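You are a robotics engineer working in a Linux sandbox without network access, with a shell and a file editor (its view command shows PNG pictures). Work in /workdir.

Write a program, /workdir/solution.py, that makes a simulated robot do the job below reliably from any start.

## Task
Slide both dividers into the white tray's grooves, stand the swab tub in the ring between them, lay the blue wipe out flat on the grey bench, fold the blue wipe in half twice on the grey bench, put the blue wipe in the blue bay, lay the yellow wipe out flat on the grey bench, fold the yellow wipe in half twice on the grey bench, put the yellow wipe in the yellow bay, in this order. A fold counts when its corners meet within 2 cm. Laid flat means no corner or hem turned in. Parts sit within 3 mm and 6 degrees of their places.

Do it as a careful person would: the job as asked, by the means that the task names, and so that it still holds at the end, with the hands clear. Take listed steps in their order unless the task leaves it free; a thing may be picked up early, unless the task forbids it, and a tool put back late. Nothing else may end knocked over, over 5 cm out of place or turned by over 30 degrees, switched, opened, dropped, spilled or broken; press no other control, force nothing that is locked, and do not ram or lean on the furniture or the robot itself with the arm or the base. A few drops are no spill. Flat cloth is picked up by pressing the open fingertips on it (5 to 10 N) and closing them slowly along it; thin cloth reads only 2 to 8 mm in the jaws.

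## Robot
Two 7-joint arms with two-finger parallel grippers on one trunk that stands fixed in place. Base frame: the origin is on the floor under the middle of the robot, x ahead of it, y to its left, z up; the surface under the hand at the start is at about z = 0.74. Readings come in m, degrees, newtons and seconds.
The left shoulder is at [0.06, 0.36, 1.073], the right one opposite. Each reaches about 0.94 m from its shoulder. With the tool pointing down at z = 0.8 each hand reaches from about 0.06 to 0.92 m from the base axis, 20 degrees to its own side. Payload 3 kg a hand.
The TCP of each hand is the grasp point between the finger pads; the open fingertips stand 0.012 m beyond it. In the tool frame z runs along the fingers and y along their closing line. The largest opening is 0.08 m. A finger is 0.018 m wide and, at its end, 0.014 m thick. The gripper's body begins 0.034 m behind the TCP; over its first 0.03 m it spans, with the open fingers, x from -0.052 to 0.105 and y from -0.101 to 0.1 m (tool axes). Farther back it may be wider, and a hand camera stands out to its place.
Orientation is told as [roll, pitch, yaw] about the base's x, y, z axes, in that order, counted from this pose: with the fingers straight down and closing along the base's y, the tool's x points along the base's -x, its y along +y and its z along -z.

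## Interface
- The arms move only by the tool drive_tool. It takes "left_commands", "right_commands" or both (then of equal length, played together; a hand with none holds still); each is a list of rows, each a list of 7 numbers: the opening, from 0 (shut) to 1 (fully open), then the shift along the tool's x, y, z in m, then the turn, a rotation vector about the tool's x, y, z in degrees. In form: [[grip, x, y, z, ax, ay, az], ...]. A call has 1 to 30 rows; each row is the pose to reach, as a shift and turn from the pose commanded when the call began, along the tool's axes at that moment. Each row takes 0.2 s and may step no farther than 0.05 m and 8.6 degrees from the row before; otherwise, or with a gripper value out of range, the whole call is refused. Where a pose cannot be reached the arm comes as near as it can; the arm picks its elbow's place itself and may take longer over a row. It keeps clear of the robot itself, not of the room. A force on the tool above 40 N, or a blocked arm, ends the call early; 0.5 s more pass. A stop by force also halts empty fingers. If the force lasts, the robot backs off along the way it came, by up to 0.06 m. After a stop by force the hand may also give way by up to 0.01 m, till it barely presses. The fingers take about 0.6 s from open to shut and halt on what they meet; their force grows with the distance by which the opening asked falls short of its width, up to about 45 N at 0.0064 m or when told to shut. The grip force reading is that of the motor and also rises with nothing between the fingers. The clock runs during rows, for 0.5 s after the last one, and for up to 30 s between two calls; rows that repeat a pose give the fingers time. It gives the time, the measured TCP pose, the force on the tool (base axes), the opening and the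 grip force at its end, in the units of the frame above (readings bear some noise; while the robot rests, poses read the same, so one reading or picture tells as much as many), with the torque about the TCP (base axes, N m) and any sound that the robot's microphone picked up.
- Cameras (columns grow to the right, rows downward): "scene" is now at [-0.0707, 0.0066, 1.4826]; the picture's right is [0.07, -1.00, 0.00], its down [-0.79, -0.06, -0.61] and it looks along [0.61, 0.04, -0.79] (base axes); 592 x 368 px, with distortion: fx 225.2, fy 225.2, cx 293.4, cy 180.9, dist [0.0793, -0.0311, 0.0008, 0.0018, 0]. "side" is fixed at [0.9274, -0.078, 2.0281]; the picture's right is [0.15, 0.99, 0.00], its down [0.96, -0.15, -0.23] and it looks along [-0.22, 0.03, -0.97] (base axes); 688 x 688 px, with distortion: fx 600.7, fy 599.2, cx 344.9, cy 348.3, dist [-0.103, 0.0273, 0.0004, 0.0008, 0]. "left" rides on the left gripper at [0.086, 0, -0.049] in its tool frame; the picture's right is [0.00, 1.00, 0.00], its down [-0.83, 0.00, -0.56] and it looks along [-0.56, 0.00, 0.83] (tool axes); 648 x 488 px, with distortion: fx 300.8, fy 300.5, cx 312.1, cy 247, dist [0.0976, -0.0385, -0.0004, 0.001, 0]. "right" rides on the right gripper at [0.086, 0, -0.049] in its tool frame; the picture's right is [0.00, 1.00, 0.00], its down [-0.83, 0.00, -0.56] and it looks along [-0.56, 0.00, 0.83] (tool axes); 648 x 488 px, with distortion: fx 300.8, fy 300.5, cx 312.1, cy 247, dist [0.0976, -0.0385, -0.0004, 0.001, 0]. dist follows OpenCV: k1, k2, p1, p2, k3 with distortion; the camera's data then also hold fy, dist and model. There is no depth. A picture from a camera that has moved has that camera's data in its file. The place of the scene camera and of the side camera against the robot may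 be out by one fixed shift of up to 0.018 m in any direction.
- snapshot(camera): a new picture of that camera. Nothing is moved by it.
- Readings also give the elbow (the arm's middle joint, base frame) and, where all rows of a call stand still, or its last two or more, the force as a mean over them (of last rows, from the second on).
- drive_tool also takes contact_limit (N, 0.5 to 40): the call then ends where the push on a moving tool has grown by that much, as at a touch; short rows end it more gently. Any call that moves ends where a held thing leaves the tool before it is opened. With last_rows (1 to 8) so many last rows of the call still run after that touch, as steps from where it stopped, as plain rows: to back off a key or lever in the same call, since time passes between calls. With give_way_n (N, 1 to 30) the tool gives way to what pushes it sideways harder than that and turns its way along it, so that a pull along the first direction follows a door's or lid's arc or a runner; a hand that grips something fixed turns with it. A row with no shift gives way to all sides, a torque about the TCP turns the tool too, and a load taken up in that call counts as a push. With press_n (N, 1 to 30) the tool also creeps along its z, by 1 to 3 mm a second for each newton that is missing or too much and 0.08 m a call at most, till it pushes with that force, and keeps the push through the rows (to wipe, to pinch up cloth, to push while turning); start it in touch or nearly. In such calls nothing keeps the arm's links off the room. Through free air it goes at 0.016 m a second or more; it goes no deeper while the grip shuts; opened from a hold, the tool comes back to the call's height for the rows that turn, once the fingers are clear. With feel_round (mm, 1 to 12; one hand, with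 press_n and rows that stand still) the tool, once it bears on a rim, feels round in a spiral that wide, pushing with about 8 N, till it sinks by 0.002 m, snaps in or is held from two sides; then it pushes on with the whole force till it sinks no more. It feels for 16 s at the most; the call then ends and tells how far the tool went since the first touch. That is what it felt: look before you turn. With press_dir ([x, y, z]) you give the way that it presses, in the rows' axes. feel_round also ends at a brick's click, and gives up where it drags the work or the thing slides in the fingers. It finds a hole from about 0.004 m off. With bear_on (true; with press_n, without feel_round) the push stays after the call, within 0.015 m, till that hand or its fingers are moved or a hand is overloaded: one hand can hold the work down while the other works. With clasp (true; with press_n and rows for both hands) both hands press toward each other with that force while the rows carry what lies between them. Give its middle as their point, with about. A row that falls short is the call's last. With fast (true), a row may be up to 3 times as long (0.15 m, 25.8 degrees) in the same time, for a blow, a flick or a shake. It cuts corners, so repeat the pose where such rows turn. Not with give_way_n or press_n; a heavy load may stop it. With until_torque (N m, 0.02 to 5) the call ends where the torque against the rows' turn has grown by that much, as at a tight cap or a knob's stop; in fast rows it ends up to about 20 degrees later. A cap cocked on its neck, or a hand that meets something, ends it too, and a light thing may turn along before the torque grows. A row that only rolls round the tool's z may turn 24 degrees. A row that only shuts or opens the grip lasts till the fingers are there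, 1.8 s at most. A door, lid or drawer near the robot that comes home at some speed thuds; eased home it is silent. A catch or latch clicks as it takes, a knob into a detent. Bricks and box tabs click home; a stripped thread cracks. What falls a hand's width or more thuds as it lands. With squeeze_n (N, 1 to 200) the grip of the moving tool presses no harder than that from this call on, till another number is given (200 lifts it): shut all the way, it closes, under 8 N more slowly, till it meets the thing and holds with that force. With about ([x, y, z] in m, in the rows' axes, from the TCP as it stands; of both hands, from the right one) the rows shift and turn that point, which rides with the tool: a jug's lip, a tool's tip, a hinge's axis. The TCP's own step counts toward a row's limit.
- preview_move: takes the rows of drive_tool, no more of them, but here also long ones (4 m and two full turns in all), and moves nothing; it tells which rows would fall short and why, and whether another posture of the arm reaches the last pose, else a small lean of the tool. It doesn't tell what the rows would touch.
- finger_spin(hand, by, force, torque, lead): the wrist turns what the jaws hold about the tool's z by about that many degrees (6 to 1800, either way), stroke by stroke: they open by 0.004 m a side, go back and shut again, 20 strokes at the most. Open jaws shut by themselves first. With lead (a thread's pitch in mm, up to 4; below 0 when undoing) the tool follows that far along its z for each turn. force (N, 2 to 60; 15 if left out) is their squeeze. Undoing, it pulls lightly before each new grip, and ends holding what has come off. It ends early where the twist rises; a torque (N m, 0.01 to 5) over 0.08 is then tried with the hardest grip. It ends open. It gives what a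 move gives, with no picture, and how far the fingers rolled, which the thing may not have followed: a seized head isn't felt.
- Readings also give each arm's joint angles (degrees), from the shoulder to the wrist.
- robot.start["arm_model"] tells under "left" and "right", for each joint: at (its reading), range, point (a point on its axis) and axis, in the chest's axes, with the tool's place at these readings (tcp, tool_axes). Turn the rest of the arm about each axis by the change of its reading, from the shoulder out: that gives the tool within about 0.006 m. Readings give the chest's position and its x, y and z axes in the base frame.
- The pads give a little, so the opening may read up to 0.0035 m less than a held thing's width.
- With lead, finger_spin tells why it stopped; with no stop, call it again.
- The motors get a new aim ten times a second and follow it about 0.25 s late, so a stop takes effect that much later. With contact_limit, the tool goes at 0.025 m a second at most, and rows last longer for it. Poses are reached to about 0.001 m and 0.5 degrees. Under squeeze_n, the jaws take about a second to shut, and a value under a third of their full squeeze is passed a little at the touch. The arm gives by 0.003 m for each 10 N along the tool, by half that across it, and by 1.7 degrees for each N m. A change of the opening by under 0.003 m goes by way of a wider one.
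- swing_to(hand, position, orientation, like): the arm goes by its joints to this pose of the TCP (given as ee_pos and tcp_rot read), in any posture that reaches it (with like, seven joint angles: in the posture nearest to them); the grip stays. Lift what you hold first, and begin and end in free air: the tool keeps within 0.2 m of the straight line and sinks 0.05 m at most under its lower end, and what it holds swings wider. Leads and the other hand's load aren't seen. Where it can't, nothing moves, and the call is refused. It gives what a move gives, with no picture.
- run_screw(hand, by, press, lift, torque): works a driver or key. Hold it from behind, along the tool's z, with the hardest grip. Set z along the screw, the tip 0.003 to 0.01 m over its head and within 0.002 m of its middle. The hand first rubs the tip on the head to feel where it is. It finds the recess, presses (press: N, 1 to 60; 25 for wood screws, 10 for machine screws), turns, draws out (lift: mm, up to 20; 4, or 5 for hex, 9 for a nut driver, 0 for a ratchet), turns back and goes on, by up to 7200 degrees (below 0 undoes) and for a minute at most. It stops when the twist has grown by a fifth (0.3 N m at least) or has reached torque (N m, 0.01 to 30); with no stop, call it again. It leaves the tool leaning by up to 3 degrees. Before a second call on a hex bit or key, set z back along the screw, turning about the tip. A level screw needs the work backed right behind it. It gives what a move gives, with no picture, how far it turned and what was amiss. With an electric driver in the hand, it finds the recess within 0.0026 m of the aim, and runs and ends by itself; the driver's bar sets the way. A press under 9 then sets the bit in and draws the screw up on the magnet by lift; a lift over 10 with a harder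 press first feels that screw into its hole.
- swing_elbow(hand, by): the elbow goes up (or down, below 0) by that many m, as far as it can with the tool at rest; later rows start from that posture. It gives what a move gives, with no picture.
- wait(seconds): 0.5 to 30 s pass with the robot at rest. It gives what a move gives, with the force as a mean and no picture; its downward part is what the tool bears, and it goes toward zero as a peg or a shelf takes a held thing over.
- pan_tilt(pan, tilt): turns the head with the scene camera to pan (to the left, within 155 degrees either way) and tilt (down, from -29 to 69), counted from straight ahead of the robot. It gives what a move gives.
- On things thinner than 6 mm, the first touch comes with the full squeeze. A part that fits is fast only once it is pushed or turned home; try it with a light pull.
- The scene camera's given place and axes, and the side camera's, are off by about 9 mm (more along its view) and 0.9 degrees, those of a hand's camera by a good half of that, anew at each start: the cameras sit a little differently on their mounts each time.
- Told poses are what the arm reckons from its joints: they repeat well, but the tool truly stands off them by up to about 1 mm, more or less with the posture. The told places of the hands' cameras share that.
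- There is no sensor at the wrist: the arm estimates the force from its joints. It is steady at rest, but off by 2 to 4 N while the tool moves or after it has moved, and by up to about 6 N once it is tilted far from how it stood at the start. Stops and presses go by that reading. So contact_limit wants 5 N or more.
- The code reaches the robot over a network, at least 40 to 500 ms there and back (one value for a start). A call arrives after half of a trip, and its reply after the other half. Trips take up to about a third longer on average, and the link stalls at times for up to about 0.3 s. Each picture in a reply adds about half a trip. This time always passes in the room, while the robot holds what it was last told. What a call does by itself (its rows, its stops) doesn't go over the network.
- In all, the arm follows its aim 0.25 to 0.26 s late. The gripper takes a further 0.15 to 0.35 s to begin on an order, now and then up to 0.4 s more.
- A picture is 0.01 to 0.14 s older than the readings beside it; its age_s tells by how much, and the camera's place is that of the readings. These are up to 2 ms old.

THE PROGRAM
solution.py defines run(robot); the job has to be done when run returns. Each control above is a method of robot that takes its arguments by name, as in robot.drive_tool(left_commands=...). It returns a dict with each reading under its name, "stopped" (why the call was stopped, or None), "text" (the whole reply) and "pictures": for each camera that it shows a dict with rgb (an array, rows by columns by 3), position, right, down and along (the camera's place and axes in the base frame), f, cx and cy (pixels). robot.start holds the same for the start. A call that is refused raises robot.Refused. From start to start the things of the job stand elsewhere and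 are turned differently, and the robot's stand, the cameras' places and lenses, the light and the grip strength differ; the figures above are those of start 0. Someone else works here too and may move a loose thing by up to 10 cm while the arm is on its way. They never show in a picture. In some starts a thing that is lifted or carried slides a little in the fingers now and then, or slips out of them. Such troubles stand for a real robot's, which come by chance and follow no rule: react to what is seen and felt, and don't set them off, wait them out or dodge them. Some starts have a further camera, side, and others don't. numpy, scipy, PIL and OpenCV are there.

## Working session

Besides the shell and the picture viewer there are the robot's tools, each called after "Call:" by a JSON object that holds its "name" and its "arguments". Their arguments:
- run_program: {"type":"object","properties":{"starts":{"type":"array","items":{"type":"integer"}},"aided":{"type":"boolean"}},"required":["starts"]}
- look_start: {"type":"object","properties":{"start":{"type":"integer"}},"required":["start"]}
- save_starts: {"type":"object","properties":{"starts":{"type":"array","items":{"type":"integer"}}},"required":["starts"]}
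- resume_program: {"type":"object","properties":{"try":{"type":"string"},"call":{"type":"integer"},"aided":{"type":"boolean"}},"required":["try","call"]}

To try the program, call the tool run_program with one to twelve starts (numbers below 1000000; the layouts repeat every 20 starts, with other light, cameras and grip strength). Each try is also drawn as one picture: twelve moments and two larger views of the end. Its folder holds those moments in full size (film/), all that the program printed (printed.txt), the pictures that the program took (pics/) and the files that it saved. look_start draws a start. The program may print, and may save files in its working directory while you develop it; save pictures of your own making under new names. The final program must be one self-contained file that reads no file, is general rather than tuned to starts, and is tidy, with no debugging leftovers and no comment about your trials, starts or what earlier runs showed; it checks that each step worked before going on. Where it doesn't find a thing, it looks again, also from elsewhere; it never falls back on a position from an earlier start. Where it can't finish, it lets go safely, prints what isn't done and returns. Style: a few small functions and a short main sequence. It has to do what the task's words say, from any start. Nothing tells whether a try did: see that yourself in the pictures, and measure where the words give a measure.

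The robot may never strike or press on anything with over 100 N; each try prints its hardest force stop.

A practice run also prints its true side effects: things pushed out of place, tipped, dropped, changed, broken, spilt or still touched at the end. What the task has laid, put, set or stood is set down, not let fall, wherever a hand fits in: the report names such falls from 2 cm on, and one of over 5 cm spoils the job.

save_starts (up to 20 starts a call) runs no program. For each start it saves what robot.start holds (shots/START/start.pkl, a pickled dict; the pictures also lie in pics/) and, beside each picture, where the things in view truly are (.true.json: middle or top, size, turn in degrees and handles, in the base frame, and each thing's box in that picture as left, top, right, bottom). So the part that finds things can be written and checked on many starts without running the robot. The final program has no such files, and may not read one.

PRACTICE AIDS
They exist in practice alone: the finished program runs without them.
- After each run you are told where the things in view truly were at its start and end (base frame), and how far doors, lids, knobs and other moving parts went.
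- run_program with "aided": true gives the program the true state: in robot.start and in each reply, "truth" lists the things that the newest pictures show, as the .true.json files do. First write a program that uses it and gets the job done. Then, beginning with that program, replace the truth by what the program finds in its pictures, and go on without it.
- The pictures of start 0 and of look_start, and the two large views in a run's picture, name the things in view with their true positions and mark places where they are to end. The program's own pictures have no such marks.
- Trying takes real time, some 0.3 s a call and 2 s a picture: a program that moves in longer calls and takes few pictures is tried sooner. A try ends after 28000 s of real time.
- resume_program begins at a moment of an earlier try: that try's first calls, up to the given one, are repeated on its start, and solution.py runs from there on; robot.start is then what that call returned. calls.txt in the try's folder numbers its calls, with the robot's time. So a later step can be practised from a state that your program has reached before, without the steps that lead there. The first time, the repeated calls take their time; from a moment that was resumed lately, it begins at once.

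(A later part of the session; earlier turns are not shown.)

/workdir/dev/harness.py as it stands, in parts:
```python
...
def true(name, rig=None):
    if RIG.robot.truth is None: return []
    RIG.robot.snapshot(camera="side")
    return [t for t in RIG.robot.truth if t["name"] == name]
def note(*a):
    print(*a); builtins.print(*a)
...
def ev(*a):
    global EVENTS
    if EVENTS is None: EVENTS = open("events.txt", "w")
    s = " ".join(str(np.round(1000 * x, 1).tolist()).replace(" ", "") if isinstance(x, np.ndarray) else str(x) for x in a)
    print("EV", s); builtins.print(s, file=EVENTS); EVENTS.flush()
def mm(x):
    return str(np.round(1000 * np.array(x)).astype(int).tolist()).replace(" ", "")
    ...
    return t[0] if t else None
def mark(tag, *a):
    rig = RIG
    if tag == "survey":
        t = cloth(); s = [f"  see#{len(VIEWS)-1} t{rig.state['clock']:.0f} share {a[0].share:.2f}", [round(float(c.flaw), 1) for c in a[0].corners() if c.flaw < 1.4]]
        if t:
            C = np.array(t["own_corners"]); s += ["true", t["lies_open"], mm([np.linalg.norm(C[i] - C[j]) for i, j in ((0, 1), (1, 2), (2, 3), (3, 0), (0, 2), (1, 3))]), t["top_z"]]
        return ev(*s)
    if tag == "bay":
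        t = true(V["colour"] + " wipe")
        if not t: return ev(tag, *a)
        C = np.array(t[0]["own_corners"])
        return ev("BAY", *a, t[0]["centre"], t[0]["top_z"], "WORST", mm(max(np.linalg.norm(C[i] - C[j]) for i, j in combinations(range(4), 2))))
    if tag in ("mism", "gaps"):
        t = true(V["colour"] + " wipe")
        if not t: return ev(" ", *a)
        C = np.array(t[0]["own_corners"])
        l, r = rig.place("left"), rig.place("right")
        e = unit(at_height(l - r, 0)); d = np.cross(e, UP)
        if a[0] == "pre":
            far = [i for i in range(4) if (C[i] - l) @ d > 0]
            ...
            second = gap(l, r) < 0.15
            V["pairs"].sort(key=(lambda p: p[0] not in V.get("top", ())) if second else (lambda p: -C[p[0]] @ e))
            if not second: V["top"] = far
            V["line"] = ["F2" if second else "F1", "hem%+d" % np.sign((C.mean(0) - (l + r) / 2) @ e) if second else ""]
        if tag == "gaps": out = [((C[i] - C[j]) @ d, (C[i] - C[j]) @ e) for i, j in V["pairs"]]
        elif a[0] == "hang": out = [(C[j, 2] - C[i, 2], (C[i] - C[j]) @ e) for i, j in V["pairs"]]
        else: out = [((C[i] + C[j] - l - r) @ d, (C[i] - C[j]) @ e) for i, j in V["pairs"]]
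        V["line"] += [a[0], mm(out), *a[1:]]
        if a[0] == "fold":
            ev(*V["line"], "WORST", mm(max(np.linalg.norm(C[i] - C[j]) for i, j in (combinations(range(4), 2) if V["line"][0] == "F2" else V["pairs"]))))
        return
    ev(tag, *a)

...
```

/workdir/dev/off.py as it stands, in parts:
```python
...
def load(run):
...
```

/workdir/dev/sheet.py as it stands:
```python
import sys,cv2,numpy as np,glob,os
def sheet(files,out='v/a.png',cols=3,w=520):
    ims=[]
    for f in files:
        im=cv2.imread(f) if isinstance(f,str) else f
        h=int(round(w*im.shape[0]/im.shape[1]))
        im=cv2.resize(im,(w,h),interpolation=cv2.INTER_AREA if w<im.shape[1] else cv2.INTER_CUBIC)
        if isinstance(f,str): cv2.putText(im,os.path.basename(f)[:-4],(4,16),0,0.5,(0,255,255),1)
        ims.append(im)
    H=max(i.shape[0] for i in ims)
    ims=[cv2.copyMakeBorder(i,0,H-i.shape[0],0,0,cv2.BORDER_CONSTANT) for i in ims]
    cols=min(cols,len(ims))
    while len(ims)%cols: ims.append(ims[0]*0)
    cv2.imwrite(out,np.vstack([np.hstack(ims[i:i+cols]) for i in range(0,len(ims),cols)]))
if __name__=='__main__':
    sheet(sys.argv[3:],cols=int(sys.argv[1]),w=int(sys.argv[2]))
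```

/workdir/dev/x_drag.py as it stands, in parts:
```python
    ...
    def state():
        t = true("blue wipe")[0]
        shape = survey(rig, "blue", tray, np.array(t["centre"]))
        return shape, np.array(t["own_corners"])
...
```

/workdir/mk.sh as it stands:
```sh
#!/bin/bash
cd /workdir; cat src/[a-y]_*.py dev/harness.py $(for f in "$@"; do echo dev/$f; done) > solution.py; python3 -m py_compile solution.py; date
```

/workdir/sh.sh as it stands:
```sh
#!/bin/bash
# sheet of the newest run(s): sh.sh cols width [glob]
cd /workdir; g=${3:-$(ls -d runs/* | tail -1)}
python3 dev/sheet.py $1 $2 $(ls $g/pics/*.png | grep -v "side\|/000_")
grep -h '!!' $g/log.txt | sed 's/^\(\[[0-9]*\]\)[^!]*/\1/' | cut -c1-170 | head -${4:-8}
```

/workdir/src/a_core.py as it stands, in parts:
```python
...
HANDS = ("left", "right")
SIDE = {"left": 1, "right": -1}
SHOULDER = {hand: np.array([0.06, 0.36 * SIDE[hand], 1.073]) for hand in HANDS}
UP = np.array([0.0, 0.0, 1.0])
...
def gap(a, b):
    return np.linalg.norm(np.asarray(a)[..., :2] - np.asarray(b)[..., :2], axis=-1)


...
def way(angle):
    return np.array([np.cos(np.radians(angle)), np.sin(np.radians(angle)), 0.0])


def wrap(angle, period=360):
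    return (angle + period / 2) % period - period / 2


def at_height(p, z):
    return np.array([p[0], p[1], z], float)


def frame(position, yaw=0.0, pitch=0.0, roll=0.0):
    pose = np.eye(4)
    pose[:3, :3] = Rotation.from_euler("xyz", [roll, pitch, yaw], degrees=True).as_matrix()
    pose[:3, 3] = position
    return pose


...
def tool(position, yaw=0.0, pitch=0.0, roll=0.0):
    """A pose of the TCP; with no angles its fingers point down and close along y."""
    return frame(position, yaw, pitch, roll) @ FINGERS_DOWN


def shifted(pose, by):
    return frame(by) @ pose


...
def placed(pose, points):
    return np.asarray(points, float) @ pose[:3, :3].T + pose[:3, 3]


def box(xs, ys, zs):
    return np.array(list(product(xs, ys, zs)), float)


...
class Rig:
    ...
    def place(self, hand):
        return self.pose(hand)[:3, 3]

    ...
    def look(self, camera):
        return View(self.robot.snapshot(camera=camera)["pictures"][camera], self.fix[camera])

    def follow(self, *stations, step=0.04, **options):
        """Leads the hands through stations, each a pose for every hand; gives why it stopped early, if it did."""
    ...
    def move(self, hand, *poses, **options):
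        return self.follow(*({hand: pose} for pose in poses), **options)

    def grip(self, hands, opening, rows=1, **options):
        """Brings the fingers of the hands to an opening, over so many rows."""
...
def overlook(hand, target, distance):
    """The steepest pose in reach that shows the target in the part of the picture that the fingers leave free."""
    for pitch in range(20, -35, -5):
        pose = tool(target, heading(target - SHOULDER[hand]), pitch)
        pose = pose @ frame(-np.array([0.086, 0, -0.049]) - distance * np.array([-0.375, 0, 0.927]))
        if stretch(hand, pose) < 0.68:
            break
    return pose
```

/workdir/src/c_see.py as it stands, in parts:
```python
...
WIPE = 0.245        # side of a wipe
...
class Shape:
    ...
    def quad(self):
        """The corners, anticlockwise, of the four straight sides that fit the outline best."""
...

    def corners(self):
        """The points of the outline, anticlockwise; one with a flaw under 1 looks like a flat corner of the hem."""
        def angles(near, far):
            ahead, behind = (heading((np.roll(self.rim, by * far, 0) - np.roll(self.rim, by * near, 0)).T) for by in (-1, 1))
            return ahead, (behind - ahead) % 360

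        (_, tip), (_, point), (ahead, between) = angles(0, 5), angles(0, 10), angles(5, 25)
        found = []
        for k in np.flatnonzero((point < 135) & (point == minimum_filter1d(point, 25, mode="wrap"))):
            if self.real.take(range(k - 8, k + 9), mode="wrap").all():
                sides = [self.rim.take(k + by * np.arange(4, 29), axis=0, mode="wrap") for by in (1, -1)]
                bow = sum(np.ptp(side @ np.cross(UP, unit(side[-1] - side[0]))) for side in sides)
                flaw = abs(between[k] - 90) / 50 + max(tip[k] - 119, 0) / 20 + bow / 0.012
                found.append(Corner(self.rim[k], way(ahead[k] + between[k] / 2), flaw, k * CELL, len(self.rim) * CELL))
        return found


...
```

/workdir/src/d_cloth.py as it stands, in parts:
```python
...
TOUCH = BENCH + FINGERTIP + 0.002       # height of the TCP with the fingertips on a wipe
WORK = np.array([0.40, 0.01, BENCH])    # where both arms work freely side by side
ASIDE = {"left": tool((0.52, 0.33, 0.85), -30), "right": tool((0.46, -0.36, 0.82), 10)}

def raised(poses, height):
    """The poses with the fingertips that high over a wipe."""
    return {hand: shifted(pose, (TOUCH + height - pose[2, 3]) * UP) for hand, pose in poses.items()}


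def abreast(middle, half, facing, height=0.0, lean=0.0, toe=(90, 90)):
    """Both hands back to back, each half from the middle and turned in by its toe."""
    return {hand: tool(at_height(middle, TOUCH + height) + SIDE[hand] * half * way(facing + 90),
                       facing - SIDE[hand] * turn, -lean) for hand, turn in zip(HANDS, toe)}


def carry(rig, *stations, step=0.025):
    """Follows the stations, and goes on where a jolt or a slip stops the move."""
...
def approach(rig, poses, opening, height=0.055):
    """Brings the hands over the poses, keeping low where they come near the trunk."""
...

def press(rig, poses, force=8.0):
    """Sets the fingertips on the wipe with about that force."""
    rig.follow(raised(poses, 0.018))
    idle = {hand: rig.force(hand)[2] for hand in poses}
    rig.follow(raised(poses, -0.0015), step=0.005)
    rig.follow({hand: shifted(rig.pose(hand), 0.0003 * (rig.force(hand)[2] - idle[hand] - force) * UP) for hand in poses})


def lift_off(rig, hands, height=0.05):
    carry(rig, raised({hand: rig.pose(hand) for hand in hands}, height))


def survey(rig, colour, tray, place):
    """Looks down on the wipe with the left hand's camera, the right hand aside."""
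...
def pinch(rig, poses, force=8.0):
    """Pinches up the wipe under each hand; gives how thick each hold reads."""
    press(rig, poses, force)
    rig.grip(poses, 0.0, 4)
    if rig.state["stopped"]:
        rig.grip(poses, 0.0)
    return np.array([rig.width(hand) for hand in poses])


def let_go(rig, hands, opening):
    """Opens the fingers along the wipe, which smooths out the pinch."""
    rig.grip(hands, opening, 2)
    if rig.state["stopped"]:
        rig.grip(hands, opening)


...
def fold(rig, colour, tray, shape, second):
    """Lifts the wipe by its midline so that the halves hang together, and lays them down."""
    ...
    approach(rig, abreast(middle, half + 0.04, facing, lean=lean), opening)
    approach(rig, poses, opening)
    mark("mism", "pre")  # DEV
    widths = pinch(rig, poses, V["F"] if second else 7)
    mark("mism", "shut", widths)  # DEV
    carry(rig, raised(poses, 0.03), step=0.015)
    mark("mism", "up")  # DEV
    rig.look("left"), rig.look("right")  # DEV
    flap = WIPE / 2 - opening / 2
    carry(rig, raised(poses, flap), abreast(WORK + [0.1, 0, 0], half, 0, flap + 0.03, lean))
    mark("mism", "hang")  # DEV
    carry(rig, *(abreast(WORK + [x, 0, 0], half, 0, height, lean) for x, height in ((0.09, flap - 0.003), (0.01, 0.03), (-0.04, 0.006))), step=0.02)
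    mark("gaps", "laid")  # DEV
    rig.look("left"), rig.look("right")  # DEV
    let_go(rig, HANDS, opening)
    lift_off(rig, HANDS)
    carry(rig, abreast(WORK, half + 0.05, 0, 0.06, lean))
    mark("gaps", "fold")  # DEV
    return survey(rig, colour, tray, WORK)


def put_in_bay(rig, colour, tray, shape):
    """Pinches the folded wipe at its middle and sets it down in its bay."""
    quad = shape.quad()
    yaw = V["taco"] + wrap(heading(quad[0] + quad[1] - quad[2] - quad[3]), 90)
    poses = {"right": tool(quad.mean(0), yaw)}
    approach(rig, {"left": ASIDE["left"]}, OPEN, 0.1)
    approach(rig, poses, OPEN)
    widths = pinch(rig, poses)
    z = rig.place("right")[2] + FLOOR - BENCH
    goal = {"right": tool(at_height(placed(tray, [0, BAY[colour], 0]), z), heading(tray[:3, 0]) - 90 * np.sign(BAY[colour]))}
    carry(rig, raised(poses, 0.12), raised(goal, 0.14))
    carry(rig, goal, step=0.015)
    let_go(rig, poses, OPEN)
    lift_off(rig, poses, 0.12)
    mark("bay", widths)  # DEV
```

```bash
cd /workdir && python3 - <<'E'
s=open('src/a_core.py').read()
s=s.replace('''    for pitch in range(20, -35, -5):
        pose = tool(target, heading''','''    for pitch in np.arange(np.interp(gap(target, SHOULDER[hand]), (0.36, 0.48), (40, 20)), -35, -5):
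        pose = tool(target, heading''')
open('src/a_core.py','w').write(s)
s=open('src/c_see.py').read()
s=s.replace('''    def corners(self):''','''    def lack(self):
        """The longest way from the outline out to the whole square that fits it best."""
        rim, fits = self.rim[::3], []
        for turn in range(360):
            axes = np.array([way(turn), way(turn + 90)])
            across = rim @ axes.T
            depth = (WIPE / 2 - np.abs(across - across.min(0) - WIPE / 2)).min(1)
            fits.append((np.abs(np.minimum(depth - 0.002, 0.01)).sum(), turn, across.min(0) @ axes))
        _, turn, corner = min(fits)
        steps = np.linspace(0, WIPE, 13)
        border = placed(frame(corner, turn), np.r_[box(steps, (0, WIPE), rim[:1, 2]), box((0, WIPE), steps, rim[:1, 2])])
        return max(border - rim[gap(border[:, None], rim).argmin(1)], key=np.linalg.norm)

    def corners(self):''')
open('src/c_see.py','w').write(s)
s=open('src/d_cloth.py').read()
s=s.replace('''def abreast(middle, half, facing, height=0.0, lean=0.0, toe=(90, 90)):''','''def abreast(middle, half, facing, height=0.0, lean=0.0, toe=(90, 90), tip=0.0):''')
s=s.replace('''    return {hand: tool(at_height(middle, TOUCH + height) + SIDE[hand] * half * way(facing + 90),
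                       facing - SIDE[hand] * turn, -lean) for hand, turn in zip(HANDS, toe)}''','''    pair = frame(at_height(middle, TOUCH + height), facing, -tip)
    return {hand: pair @ tool([0, SIDE[hand] * half, 0], -SIDE[hand] * turn, -lean) for hand, turn in zip(HANDS, toe)}''')
a=s.index('def press('); b=s.index('def lift_off')
s=s[:a]+'''def press(rig, poses, force):
    """Sets the fingertips on the wipe with about that force, told by how far the arms give."""
    rig.follow(raised(poses, 0.018))
    aim = raised(poses, -0.0015)
    if rig.follow(aim, step=0.005):
        aim = {hand: rig.pose(hand) for hand in poses}
    bear_down(rig, {hand: force - (rig.place(hand)[2] - aim[hand][2, 3]) / GIVE for hand in poses})


def bear_down(rig, forces):
    rig.follow({hand: shifted(rig.pose(hand), -GIVE * force * UP) for hand, force in forces.items()})


'''+s[b:]
s=s.replace('ASIDE = {','GIVE = 0.0003                           # of an arm along its tool, for each newton\nASIDE = {')
s=s.replace('''    rig.grip(poses, 0.0, 4)
    if rig.state["stopped"]:
        rig.grip(poses, 0.0)
''','''    rig.grip(poses, 0.0, 4)
    for _ in range(3):
        if rig.state["stopped"]:
            bear_down(rig, dict.fromkeys(poses, force))
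            rig.grip(poses, 0.0)
''')
a=s.index('    flap = WIPE / 2'); b=s.index('    mark("gaps", "laid")')
s=s[:a]+'''    tip, end = (V["tip"], V["end"]) if second else (0, 0.006)
    carry(rig, raised(poses, 0.1), abreast(WORK + [0.11, 0, 0], half, 0, 0.135, lean, tip=tip))
    mark("mism", "hang")  # DEV
    path = ((0.11, 0.115), (0.09, 0.095), (0.05, 0.068), (0.01, 0.04), (-0.03, end))
    carry(rig, *(abreast(WORK + [x, 0, 0], half, 0, height, lean, tip=tip) for x, height in path), step=0.02)
'''+s[b:]
s=s.replace('''    let_go(rig, HANDS, opening)
    lift_off(rig, HANDS)
    carry(rig, abreast(WORK, half''','''    let_go(rig, HANDS, V["rel"] if second else 0.04)
    lift_off(rig, HANDS)
    carry(rig, abreast(WORK, half''')
open('src/d_cloth.py','w').write(s)
s=open('dev/harness.py').read()
s=s.replace('''        if a[0] == "fold":
            ev(''','''        if a[0] == "fold" and V["line"][0] == "F2" and V["pairs"]:
            (ot, ob), (it, ib) = V["pairs"]; V["order"] = [ot, it, ib, ob]
            ev(*V["line"][:-2], stack(t[0]))
        elif a[0] == "fold" and V["pairs"]:
            ev(''')
s=s.replace('''        return ev("BAY", *a, t[0]["centre"], t[0]["top_z"], "WORST", mm(max(np.linalg.norm(C[i] - C[j]) for i, j in combinations(range(4), 2))))''','''        return ev("BAY", *a[1:], stack(t[0], a[0]))''')
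s=s.replace('''def mark(tag''','''def stack(t, turn=0):
    C = np.array(t["own_corners"])[V.get("order", [0, 1, 2, 3])]
    R = placed(frame([0, 0, 0], -turn), C - C[3])[:3]
    return f"d{mm(R[:, 0])} e{mm(R[:, 1])} z{mm(R[:, 2])} top {t['top_z']} WORST {mm(max(np.linalg.norm(C[i] - C[j]) for i, j in combinations(range(4), 2)))}"
def mark(tag''')
open('dev/harness.py','w').write(s)
s=open('src/d_cloth.py').read()
s=s.replace('mark("bay", widths)','mark("bay", rig.state["right_tcp_rot"][2] - yaw, widths)')
open('src/d_cloth.py','w').write(s)
E
cat > dev/res.py <<'E'
import pickle,sys
V=pickle.load(open(f'/workdir/runs/{sys.argv[1]}/views.pkl','rb'))
F={c:[v['fix'].tolist() for v in V if v['cam']==c][-1] for c in ('left','right')}
open('/workdir/dev/x_fix.py','w').write(f"\ndef resumed(rig):\n    rig.fix.update({{k: np.array(v) for k, v in {F}.items()}})\n    return frame([0.64, -0.298, 0.744])\n")
E
python3 dev/res.py 019_start14; grep -B3 "EV.*see\|EV slide" runs/019_start14/log.txt | cut -c1-90 | grep "snap\|EV" | head -16
cat > dev/x_f2.py <<'E'

def jog(rig, shape, depth, hold):
    t = true("blue wipe")[0]; C = np.array(t["own_corners"]); quad = shape.quad(); m = quad.mean(0)
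    tip = C[:, 0].max()
    side = np.sign(C[:, 1].mean() - m[1])
    p = {"left": tool([tip + 0.02, C[:, 1].mean() - side * 0.03, 0], 0)}
    approach(rig, p, 0.03)
    rig.follow(raised(p, 0.01)); rig.follow(raised(p, -0.002), step=0.005)
    rig.move("left", shifted(rig.pose("left"), [-0.011 - depth, 0, 0]), step=0.005)
    rig.look("left")
    mark("bay", 0, "pushed")
    rig.move("left", shifted(rig.pose("left"), [0.02, 0, 0.003]), step=0.01)
    lift_off(rig, p)
    mark("bay", 0, "jogged")

def experiment(rig):
    tray = resumed(rig)
    V.update(colour="blue", op=0.06, F=9, lead2=0.001, tip=35, end=0.025, rel=0.03, spin=90, taco=0, top=(0, 1))
    shape = survey(rig, "blue", tray, WORK)
    shape = fold(rig, "blue", tray, shape, True)
    jog(rig, shape, 0.015, False)
    shape = survey(rig, "blue", tray, WORK)
    note(open("events.txt").read())
E
./mk.sh x_fix.py x_f2.py
```

```text
[18] snap side #8
[20] snap left #9
EV   see#9 t31 share 0.33 [0.7, 0.2, 0.1] true 0.33 [83,63,179,138,130,180] 0.796
EV pull 0.1 -135 41 0.52
[29] snap left #10
EV   see#10 t48 share 0.73 [0.6, 1.3, 0.2, 0.2] true 0.73 [151,198,244,203,260,293] 0.767
EV slide -114 0.04
[37] snap left #11
EV   see#11 t61 share 0.86 [0.1, 0.6, 0.2, 0.4] true 0.87 [242,195,238,241,346,300] 0.762
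[51] snap left #12
EV   see#12 t105 share 0.99 [0.2, 0.4, 0.2, 0.4] true 0.99 [244,242,245,247,348,343] 0.747
[76] snap left #23
EV   see#23 t142 share 0.51 [0.1, 0.7, 0.3, 0.2] true 0.52 [247,8,245,9,250,242] 0.756
EV slide 95 0.01
[84] snap left #24
EV   see#24 t155 share 0.51 [0.2, 0.1, 1.0, 0.2] true 0.52 [245,7,244,8,249,241] 0.754
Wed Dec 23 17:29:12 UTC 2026
```

Call:
{"name": "resume_program", "arguments": {"try": "019_start14", "call": 83, "aided": true}}

```text
start 14: the program ran to its end; ended at 201 s after 43 calls; force stops 0; side effects: none; picture: runs/020_start14/film.png
truly, at the start (base frame, m): red divider middle [0.842, -0.238, 0.774], turned -85.0 degrees; red divider middle [0.886, -0.234, 0.774], turned -85.0 degrees; swab tub middle [0.733, -0.033, 0.785], turned 53.0 degrees; blue wipe middle [0.656, 0.395, 0.759], its own corners [[0.615, 0.438, 0.741], [0.584, 0.361, 0.741], [0.618, 0.308, 0.742], [0.752, 0.426, 0.746]], 33% lying open; grey bench top [0.62, 0.052, 0.74], turned -90.0 degrees; blue bay top [0.64, -0.187, 0.744], turned 180.0 degrees; yellow wipe middle [0.76, 0.086, 0.755], its own corners [[0.804, 0.049, 0.741], [0.815, 0.171, 0.746], [0.676, 0.15, 0.741], [0.748, -0.017, 0.755]], 38% lying open; yellow bay top [0.64, -0.409, 0.744], turned 180.0 degrees; white tray middle [0.64, -0.298, 0.762], turned 180.0 degrees; black slotted rest middle [0.864, -0.236, 0.75], turned -85.0 degrees
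truly, at the end (base frame, m): red divider middle [0.842, -0.238, 0.774], turned -85.0 degrees; red divider middle [0.886, -0.234, 0.774], turned -85.0 degrees; swab tub middle [0.733, -0.033, 0.785], turned 53.0 degrees; blue wipe middle [0.412, 0.011, 0.745], its own corners [[0.47, 0.074, 0.751], [0.46, 0.071, 0.741], [0.483, 0.056, 0.745], [0.47, 0.07, 0.741]], 27% lying open; grey bench top [0.62, 0.052, 0.74], turned -90.0 degrees; blue bay top [0.64, -0.187, 0.744], turned 180.0 degrees; yellow wipe middle [0.76, 0.086, 0.755], its own corners [[0.804, 0.049, 0.741], [0.815, 0.171, 0.746], [0.676, 0.15, 0.741], [0.748, -0.017, 0.755]], 38% lying open; yellow bay top [0.64, -0.409, 0.744], turned 180.0 degrees; white tray middle [0.64, -0.298, 0.762], turned 180.0 degrees; black slotted rest middle [0.864, -0.236, 0.75], turned -85.0 degrees
  see#0 t156 share 0.51 [0.3, 0.1, 1.1, 0.2] true 0.52 [245,7,244,8,249,241] 0.754
F2 hem+1 pre [[6,1],[-2,2]] shut [[3,4],[-7,7]] [3.6,5.4] up [[2,5],[-8,8]] hang [[-10,11],[-21,15]] laid [[11,5],[-13,14]] d[10,10,23] e[3,-1,-15] z[10,0,4] top 0.76 WORST 28
  see#12 t191 share 0.13 [] true 0.27 [14,28,20,11,23,10] 0.76
BAY pushed d[10,10,23] e[3,-1,-15] z[10,0,4] top 0.76 WORST 28
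BAY jogged d[10,10,23] e[3,-1,-15] z[10,0,4] top 0.76 WORST 28
  see#18 t201 share 0.09 [] true 0.27 [14,28,20,11,23,10] 0.76

real 96 elbows [0.2998, -0.3821]
```

```bash
cd /workdir; ./sh.sh 4 400
```

```text
[26]!! left hand out of reach, approached as far as the arm can: row 2 (row 2: joint 5, 6, 7 at its end (1 is at the shoulder); short by 0.011 m and 3.0 degr
[28]!! left hand out of reach, approached as far as the arm can: row 1 (row 1: joint 5, 6, 7 at its end (1 is at the shoulder); short by 0.014 m and 4.0 degr
[31]!! left hand out of reach, approached as far as the arm can: row 2 (row 2: joint 6, 7 at its end (1 is at the shoulder); short by 0.011 m and 7.0 degrees
[32]!! left hand out of reach, approached as far as the arm can: row 1 (row 1: joint 6, 7 at its end (1 is at the shoulder); short by 0.007 m and 4.0 degrees
[33]!! left hand out of reach, approached as far as the arm can: row 2 (row 2: joint 6, 7 at its end (1 is at the shoulder); short by 0.005 m and 3.0 degrees
[40]!! left hand out of reach, approached as far as the arm can: row 1 (row 1: joint 6, 7 at its end (1 is at the shoulder); short by 0.021 m and 4.0 degrees
[42]!! left hand out of reach, approached as far as the arm can: row 1 (row 1: joint 6, 7 at its end (1 is at the shoulder); short by 0.019 m and 5.0 degrees
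```

View /workdir/v/a.png

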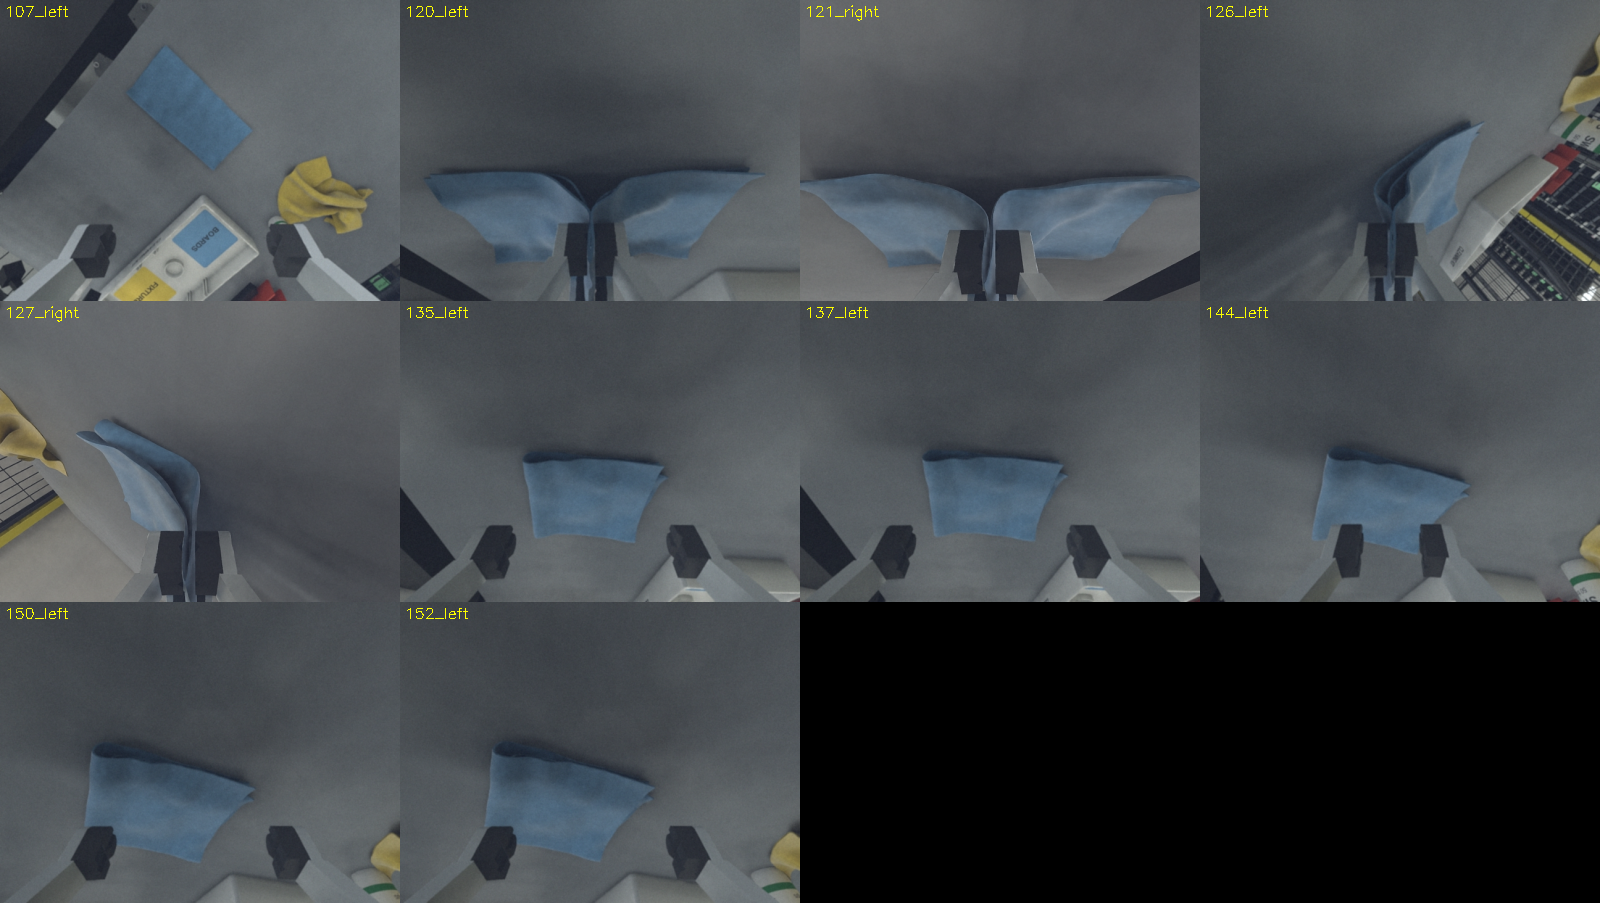

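```bash
cd /workdir && grep -A6 "EV F2" runs/019_start14/log.txt | cut -c1-60 | head -7
cat > dev/x_f2.py <<'E'

def jog(rig, depth, ang, opening, off):
    t = true("blue wipe")[0]; C = np.array(t["own_corners"]); u = way(ang)
    tip = C[np.argmax(C @ u)]
    p = {"left": tool(tip + 0.02 * u + off * way(ang + 90), wrap(ang + 45, 180) - 45)}
    approach(rig, p, opening)
    rig.follow(raised(p, 0.01)); rig.follow(raised(p, -0.0025), step=0.005)
    rig.move("left", shifted(rig.pose("left"), -(0.011 + depth) * u), step=0.005)
    rig.look("left")
    mark("bay", 0, "pushed")
    rig.move("left", shifted(rig.pose("left"), 0.02 * u + 0.003 * UP), step=0.01)
    lift_off(rig, p)
    mark("bay", 0, "jogged", mm(np.array(true("blue wipe")[0]["centre"]) - t["centre"]))

def experiment(rig):
    tray = resumed(rig)
    V.update(colour="blue", order=[0, 3, 2, 1])
    mark("bay", 0, "start")
    jog(rig, 0.015, 0, 0.03, -0.025)
    jog(rig, 0.015, 0, 0.0, -0.005)
    jog(rig, 0.015, 45, 0.0, 0)
    jog(rig, 0.012, 90, 0.0, 0.005)
    note(open("events.txt").read())
E
./mk.sh x_fix.py x_f2.py
```

```text
EV F2 hem+1 pre [[-1,4],[-8,5]] shut [[-1,4],[-9,6]] [4.8,5.
[107] t190.7  r:[0.4601,-0.3606,0.8206][-0.2,-0.2,9.9] F[0.7
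[108] t193.5  l:[0.434,-0.0255,1.0745][0.2,19.8,-45.7] F[0.6
[109] snap left #35
EV   see#35 t194 share 0.26 [0.9, 0.5, 0.1, 0.3] true 0.26 [
[110] t196.7  l:[0.5188,0.3307,0.8539][-0.1,0.5,-29.8] F[1.6
[111] t199.3  r:[0.3989,0.0096,0.8106][-0.2,0.4,-1.7] F[-0.2
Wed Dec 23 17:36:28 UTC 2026
```

Call:
{"name": "resume_program", "arguments": {"try": "019_start14", "call": 108, "aided": true}}

```text
start 14: the program ran to its end; ended at 231 s after 45 calls; force stops 1, the hardest at 40 N; side effects: none; picture: runs/021_start14/film.png
truly, at the start (base frame, m): red divider middle [0.842, -0.238, 0.774], turned -85.0 degrees; red divider middle [0.886, -0.234, 0.774], turned -85.0 degrees; swab tub middle [0.733, -0.033, 0.785], turned 53.0 degrees; blue wipe middle [0.656, 0.395, 0.759], its own corners [[0.615, 0.438, 0.741], [0.584, 0.361, 0.741], [0.618, 0.308, 0.742], [0.752, 0.426, 0.746]], 33% lying open; grey bench top [0.62, 0.052, 0.74], turned -90.0 degrees; blue bay top [0.64, -0.187, 0.744], turned 180.0 degrees; yellow wipe middle [0.76, 0.086, 0.755], its own corners [[0.804, 0.049, 0.741], [0.815, 0.171, 0.746], [0.676, 0.15, 0.741], [0.748, -0.017, 0.755]], 38% lying open; yellow bay top [0.64, -0.409, 0.744], turned 180.0 degrees; white tray middle [0.64, -0.298, 0.762], turned 180.0 degrees; black slotted rest middle [0.864, -0.236, 0.75], turned -85.0 degrees
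truly, at the end (base frame, m): red divider middle [0.842, -0.238, 0.774], turned -85.0 degrees; red divider middle [0.886, -0.234, 0.774], turned -85.0 degrees; swab tub middle [0.733, -0.033, 0.785], turned 53.0 degrees; blue wipe middle [0.386, 0.004, 0.745], its own corners [[0.439, 0.068, 0.745], [0.431, 0.063, 0.741], [0.447, 0.054, 0.747], [0.44, 0.065, 0.741]], 27% lying open; grey bench top [0.62, 0.052, 0.74], turned -90.0 degrees; blue bay top [0.64, -0.187, 0.744], turned 180.0 degrees; yellow wipe middle [0.76, 0.086, 0.755], its own corners [[0.804, 0.049, 0.741], [0.815, 0.171, 0.746], [0.676, 0.15, 0.741], [0.748, -0.017, 0.755]], 38% lying open; yellow bay top [0.64, -0.409, 0.744], turned 180.0 degrees; white tray middle [0.64, -0.298, 0.762], turned 180.0 degrees; black slotted rest middle [0.864, -0.236, 0.75], turned -85.0 degrees
BAY start d[12,10,18] e[5,1,-11] z[5,0,2] top 0.76 WORST 21
BAY pushed d[10,8,12] e[5,2,-10] z[5,0,3] top 0.758 WORST 16
BAY jogged [-9,-2,0] d[10,9,14] e[6,2,-10] z[6,0,3] top 0.758 WORST 17
BAY pushed d[5,3,5] e[6,3,-9] z[10,6,2] top 0.758 WORST 17
BAY jogged [-4,-1,0] d[8,8,12] e[7,3,-9] z[6,0,3] top 0.758 WORST 17
BAY pushed d[0,2,11] e[-1,-3,-11] z[7,2,7] top 0.765 WORST 17
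BAY jogged [-1,-1,0] d[8,9,15] e[6,2,-10] z[4,0,6] top 0.758 WORST 19
BAY pushed d[8,9,15] e[0,0,-8] z[4,0,9] top 0.76 WORST 19
BAY jogged [-1,-2,0] d[8,9,16] e[5,2,-9] z[4,0,6] top 0.758 WORST 19

real 64 elbows [0.3239, -0.3722]
```

```bash
cd /workdir; ./sh.sh 5 320
```

```text
[39]!! stopped in row 5 (left hand): the force on the tool passed its limit at 40 N (the readings are from after the stop); the commanded pose is now the mea
```

View /workdir/v/a.png

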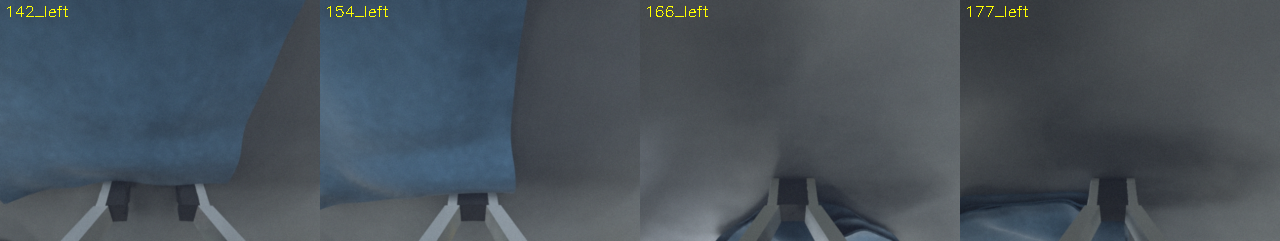

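```bash
cd /workdir && python3 - <<'E'
s=open('dev/x_f2.py').read()
a=s.index('    jog(rig, 0.015, 0, 0.03'); b=s.index('    note(open')
s=s[:a]+'''    jog(rig, 0.04, 0, 0.055, -0.04)
    jog(rig, 0.04, 90, 0.055, 0.045)
    jog(rig, 0.03, 0, 0.055, -0.04)
'''+s[b:]
s=s.replace('        rig.look("left")\n','').replace('    rig.look("left")\n','').replace("-0.0025), step","-0.0017), step")
open('dev/x_f2.py','w').write(s)
E
./mk.sh x_fix.py x_f2.py
```

```text
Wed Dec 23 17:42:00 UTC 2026
```

Call:
{"name": "resume_program", "arguments": {"try": "019_start14", "call": 108, "aided": true}}

```text
start 14: the program ran to its end; ended at 225 s after 31 calls; force stops 0; side effects: none; picture: runs/022_start14/film.png
truly, at the start (base frame, m): red divider middle [0.842, -0.238, 0.774], turned -85.0 degrees; red divider middle [0.886, -0.234, 0.774], turned -85.0 degrees; swab tub middle [0.733, -0.033, 0.785], turned 53.0 degrees; blue wipe middle [0.656, 0.395, 0.759], its own corners [[0.615, 0.438, 0.741], [0.584, 0.361, 0.741], [0.618, 0.308, 0.742], [0.752, 0.426, 0.746]], 33% lying open; grey bench top [0.62, 0.052, 0.74], turned -90.0 degrees; blue bay top [0.64, -0.187, 0.744], turned 180.0 degrees; yellow wipe middle [0.76, 0.086, 0.755], its own corners [[0.804, 0.049, 0.741], [0.815, 0.171, 0.746], [0.676, 0.15, 0.741], [0.748, -0.017, 0.755]], 38% lying open; yellow bay top [0.64, -0.409, 0.744], turned 180.0 degrees; white tray middle [0.64, -0.298, 0.762], turned 180.0 degrees; black slotted rest middle [0.864, -0.236, 0.75], turned -85.0 degrees
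truly, at the end (base frame, m): red divider middle [0.842, -0.238, 0.774], turned -85.0 degrees; red divider middle [0.886, -0.234, 0.774], turned -85.0 degrees; swab tub middle [0.733, -0.033, 0.785], turned 53.0 degrees; blue wipe middle [0.34, -0.028, 0.745], its own corners [[0.397, 0.035, 0.748], [0.388, 0.032, 0.741], [0.402, 0.023, 0.745], [0.397, 0.033, 0.741]], 25% lying open; grey bench top [0.62, 0.052, 0.74], turned -90.0 degrees; blue bay top [0.64, -0.187, 0.744], turned 180.0 degrees; yellow wipe middle [0.76, 0.086, 0.755], its own corners [[0.804, 0.049, 0.741], [0.815, 0.171, 0.746], [0.676, 0.15, 0.741], [0.748, -0.017, 0.755]], 38% lying open; yellow bay top [0.64, -0.409, 0.744], turned 180.0 degrees; white tray middle [0.64, -0.298, 0.762], turned 180.0 degrees; black slotted rest middle [0.864, -0.236, 0.75], turned -85.0 degrees
BAY start d[12,10,18] e[5,1,-11] z[5,0,2] top 0.76 WORST 21
BAY pushed d[10,8,11] e[5,2,-10] z[5,0,2] top 0.757 WORST 15
BAY jogged [-33,-2,0] d[10,9,14] e[6,2,-9] z[6,0,3] top 0.757 WORST 17
BAY pushed d[9,9,14] e[0,0,-9] z[5,-1,4] top 0.758 WORST 17
BAY jogged [-2,-35,0] d[9,8,14] e[3,1,-9] z[7,0,4] top 0.757 WORST 17
BAY pushed d[9,8,12] e[3,1,-10] z[8,1,5] top 0.756 WORST 16
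BAY jogged [-26,-1,0] d[9,9,14] e[3,1,-9] z[7,0,4] top 0.756 WORST 17

real 50 elbows [0.3, -0.372]
```

```bash
cd /workdir && python3 - <<'E'
s=open('dev/x_f2.py').read()
a=s.index('def experiment')
s=s[:a]+'''def roll(rig, inset, h, by, side=0):
    t = true("blue wipe")[0]; C = np.array(t["corners"]); m = np.array(t["centre"])
    p = {"left": tool([np.sort(C[:, 0])[:2].mean() + inset, m[1], 0], 0)}
    approach(rig, p, 0.055, 0.035)
    rig.follow(raised(p, h), step=0.008)
    z = rig.place("left")[2]
    rig.move("left", shifted(rig.pose("left"), [by, side, 0]), step=0.003)
    lift_off(rig, p, 0.035)
    mark("bay", 0, inset, h, z, by, side, mm(np.array(true("blue wipe")[0]["centre"]) - m))

def experiment(rig):
    tray = resumed(rig)
    V.update(colour="blue", order=[0, 3, 2, 1])
    mark("bay", 0, "start")
    roll(rig, 0.02, 0.008, -0.01)
    roll(rig, 0.02, 0.005, -0.01)
    roll(rig, 0.02, 0.003, -0.01)
    roll(rig, 0.02, 0.005, 0.01)
    roll(rig, 0.02, 0.005, 0, -0.008)
    roll(rig, 0.08, 0.005, -0.01)
    roll(rig, 0.08, 0.003, -0.01)
    note(open("events.txt").read())
'''
open('dev/x_f2.py','w').write(s)
E
./mk.sh x_fix.py x_f2.py
```

```text
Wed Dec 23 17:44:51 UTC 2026
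```

Call:
{"name": "resume_program", "arguments": {"try": "019_start14", "call": 108, "aided": true}}

```text
start 14: the program ran to its end; ended at 232 s after 50 calls; force stops 0; side effects: none; picture: runs/023_start14/film.png
truly, at the start (base frame, m): red divider middle [0.842, -0.238, 0.774], turned -85.0 degrees; red divider middle [0.886, -0.234, 0.774], turned -85.0 degrees; swab tub middle [0.733, -0.033, 0.785], turned 53.0 degrees; blue wipe middle [0.656, 0.395, 0.759], its own corners [[0.615, 0.438, 0.741], [0.584, 0.361, 0.741], [0.618, 0.308, 0.742], [0.752, 0.426, 0.746]], 33% lying open; grey bench top [0.62, 0.052, 0.74], turned -90.0 degrees; blue bay top [0.64, -0.187, 0.744], turned 180.0 degrees; yellow wipe middle [0.76, 0.086, 0.755], its own corners [[0.804, 0.049, 0.741], [0.815, 0.171, 0.746], [0.676, 0.15, 0.741], [0.748, -0.017, 0.755]], 38% lying open; yellow bay top [0.64, -0.409, 0.744], turned 180.0 degrees; white tray middle [0.64, -0.298, 0.762], turned 180.0 degrees; black slotted rest middle [0.864, -0.236, 0.75], turned -85.0 degrees
truly, at the end (base frame, m): red divider middle [0.842, -0.238, 0.774], turned -85.0 degrees; red divider middle [0.886, -0.234, 0.774], turned -85.0 degrees; swab tub middle [0.733, -0.033, 0.785], turned 53.0 degrees; blue wipe middle [0.373, 0.011, 0.744], its own corners [[0.426, 0.079, 0.747], [0.418, 0.072, 0.741], [0.436, 0.064, 0.744], [0.428, 0.075, 0.741]], 27% lying open; grey bench top [0.62, 0.052, 0.74], turned -90.0 degrees; blue bay top [0.64, -0.187, 0.744], turned 180.0 degrees; yellow wipe middle [0.76, 0.086, 0.755], its own corners [[0.804, 0.049, 0.741], [0.815, 0.171, 0.746], [0.676, 0.15, 0.741], [0.748, -0.017, 0.755]], 38% lying open; yellow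 bay top [0.64, -0.409, 0.744], turned 180.0 degrees; white tray middle [0.64, -0.298, 0.762], turned 180.0 degrees; black slotted rest middle [0.864, -0.236, 0.75], turned -85.0 degrees
BAY start d[12,10,18] e[5,1,-11] z[5,0,2] top 0.76 WORST 21
BAY 0.02 0.008 0.7621 -0.01 0 [-5,2,0] d[10,10,17] e[6,3,-9] z[5,0,2] top 0.755 WORST 19
BAY 0.02 0.005 0.7591 -0.01 0 [-5,0,-1] d[8,10,18] e[6,2,-9] z[5,0,3] top 0.759 WORST 20
BAY 0.02 0.003 0.7568 -0.01 0 [-9,0,0] d[7,10,17] e[6,2,-9] z[6,0,3] top 0.759 WORST 19
BAY 0.02 0.005 0.7585 0.01 0 [0,0,0] d[7,10,17] e[6,2,-9] z[6,0,3] top 0.759 WORST 19
BAY 0.02 0.005 0.7599 0 -0.008 [-1,-1,0] d[7,10,17] e[6,2,-9] z[6,0,3] top 0.759 WORST 19
BAY 0.08 0.005 0.7592 -0.01 0 [0,0,0] d[7,10,17] e[6,2,-9] z[6,0,3] top 0.759 WORST 19
BAY 0.08 0.003 0.7573 -0.01 0 [-8,0,0] d[8,10,18] e[7,3,-8] z[6,0,3] top 0.758 WORST 20

real 73 elbows [0.233, -0.3722]
```

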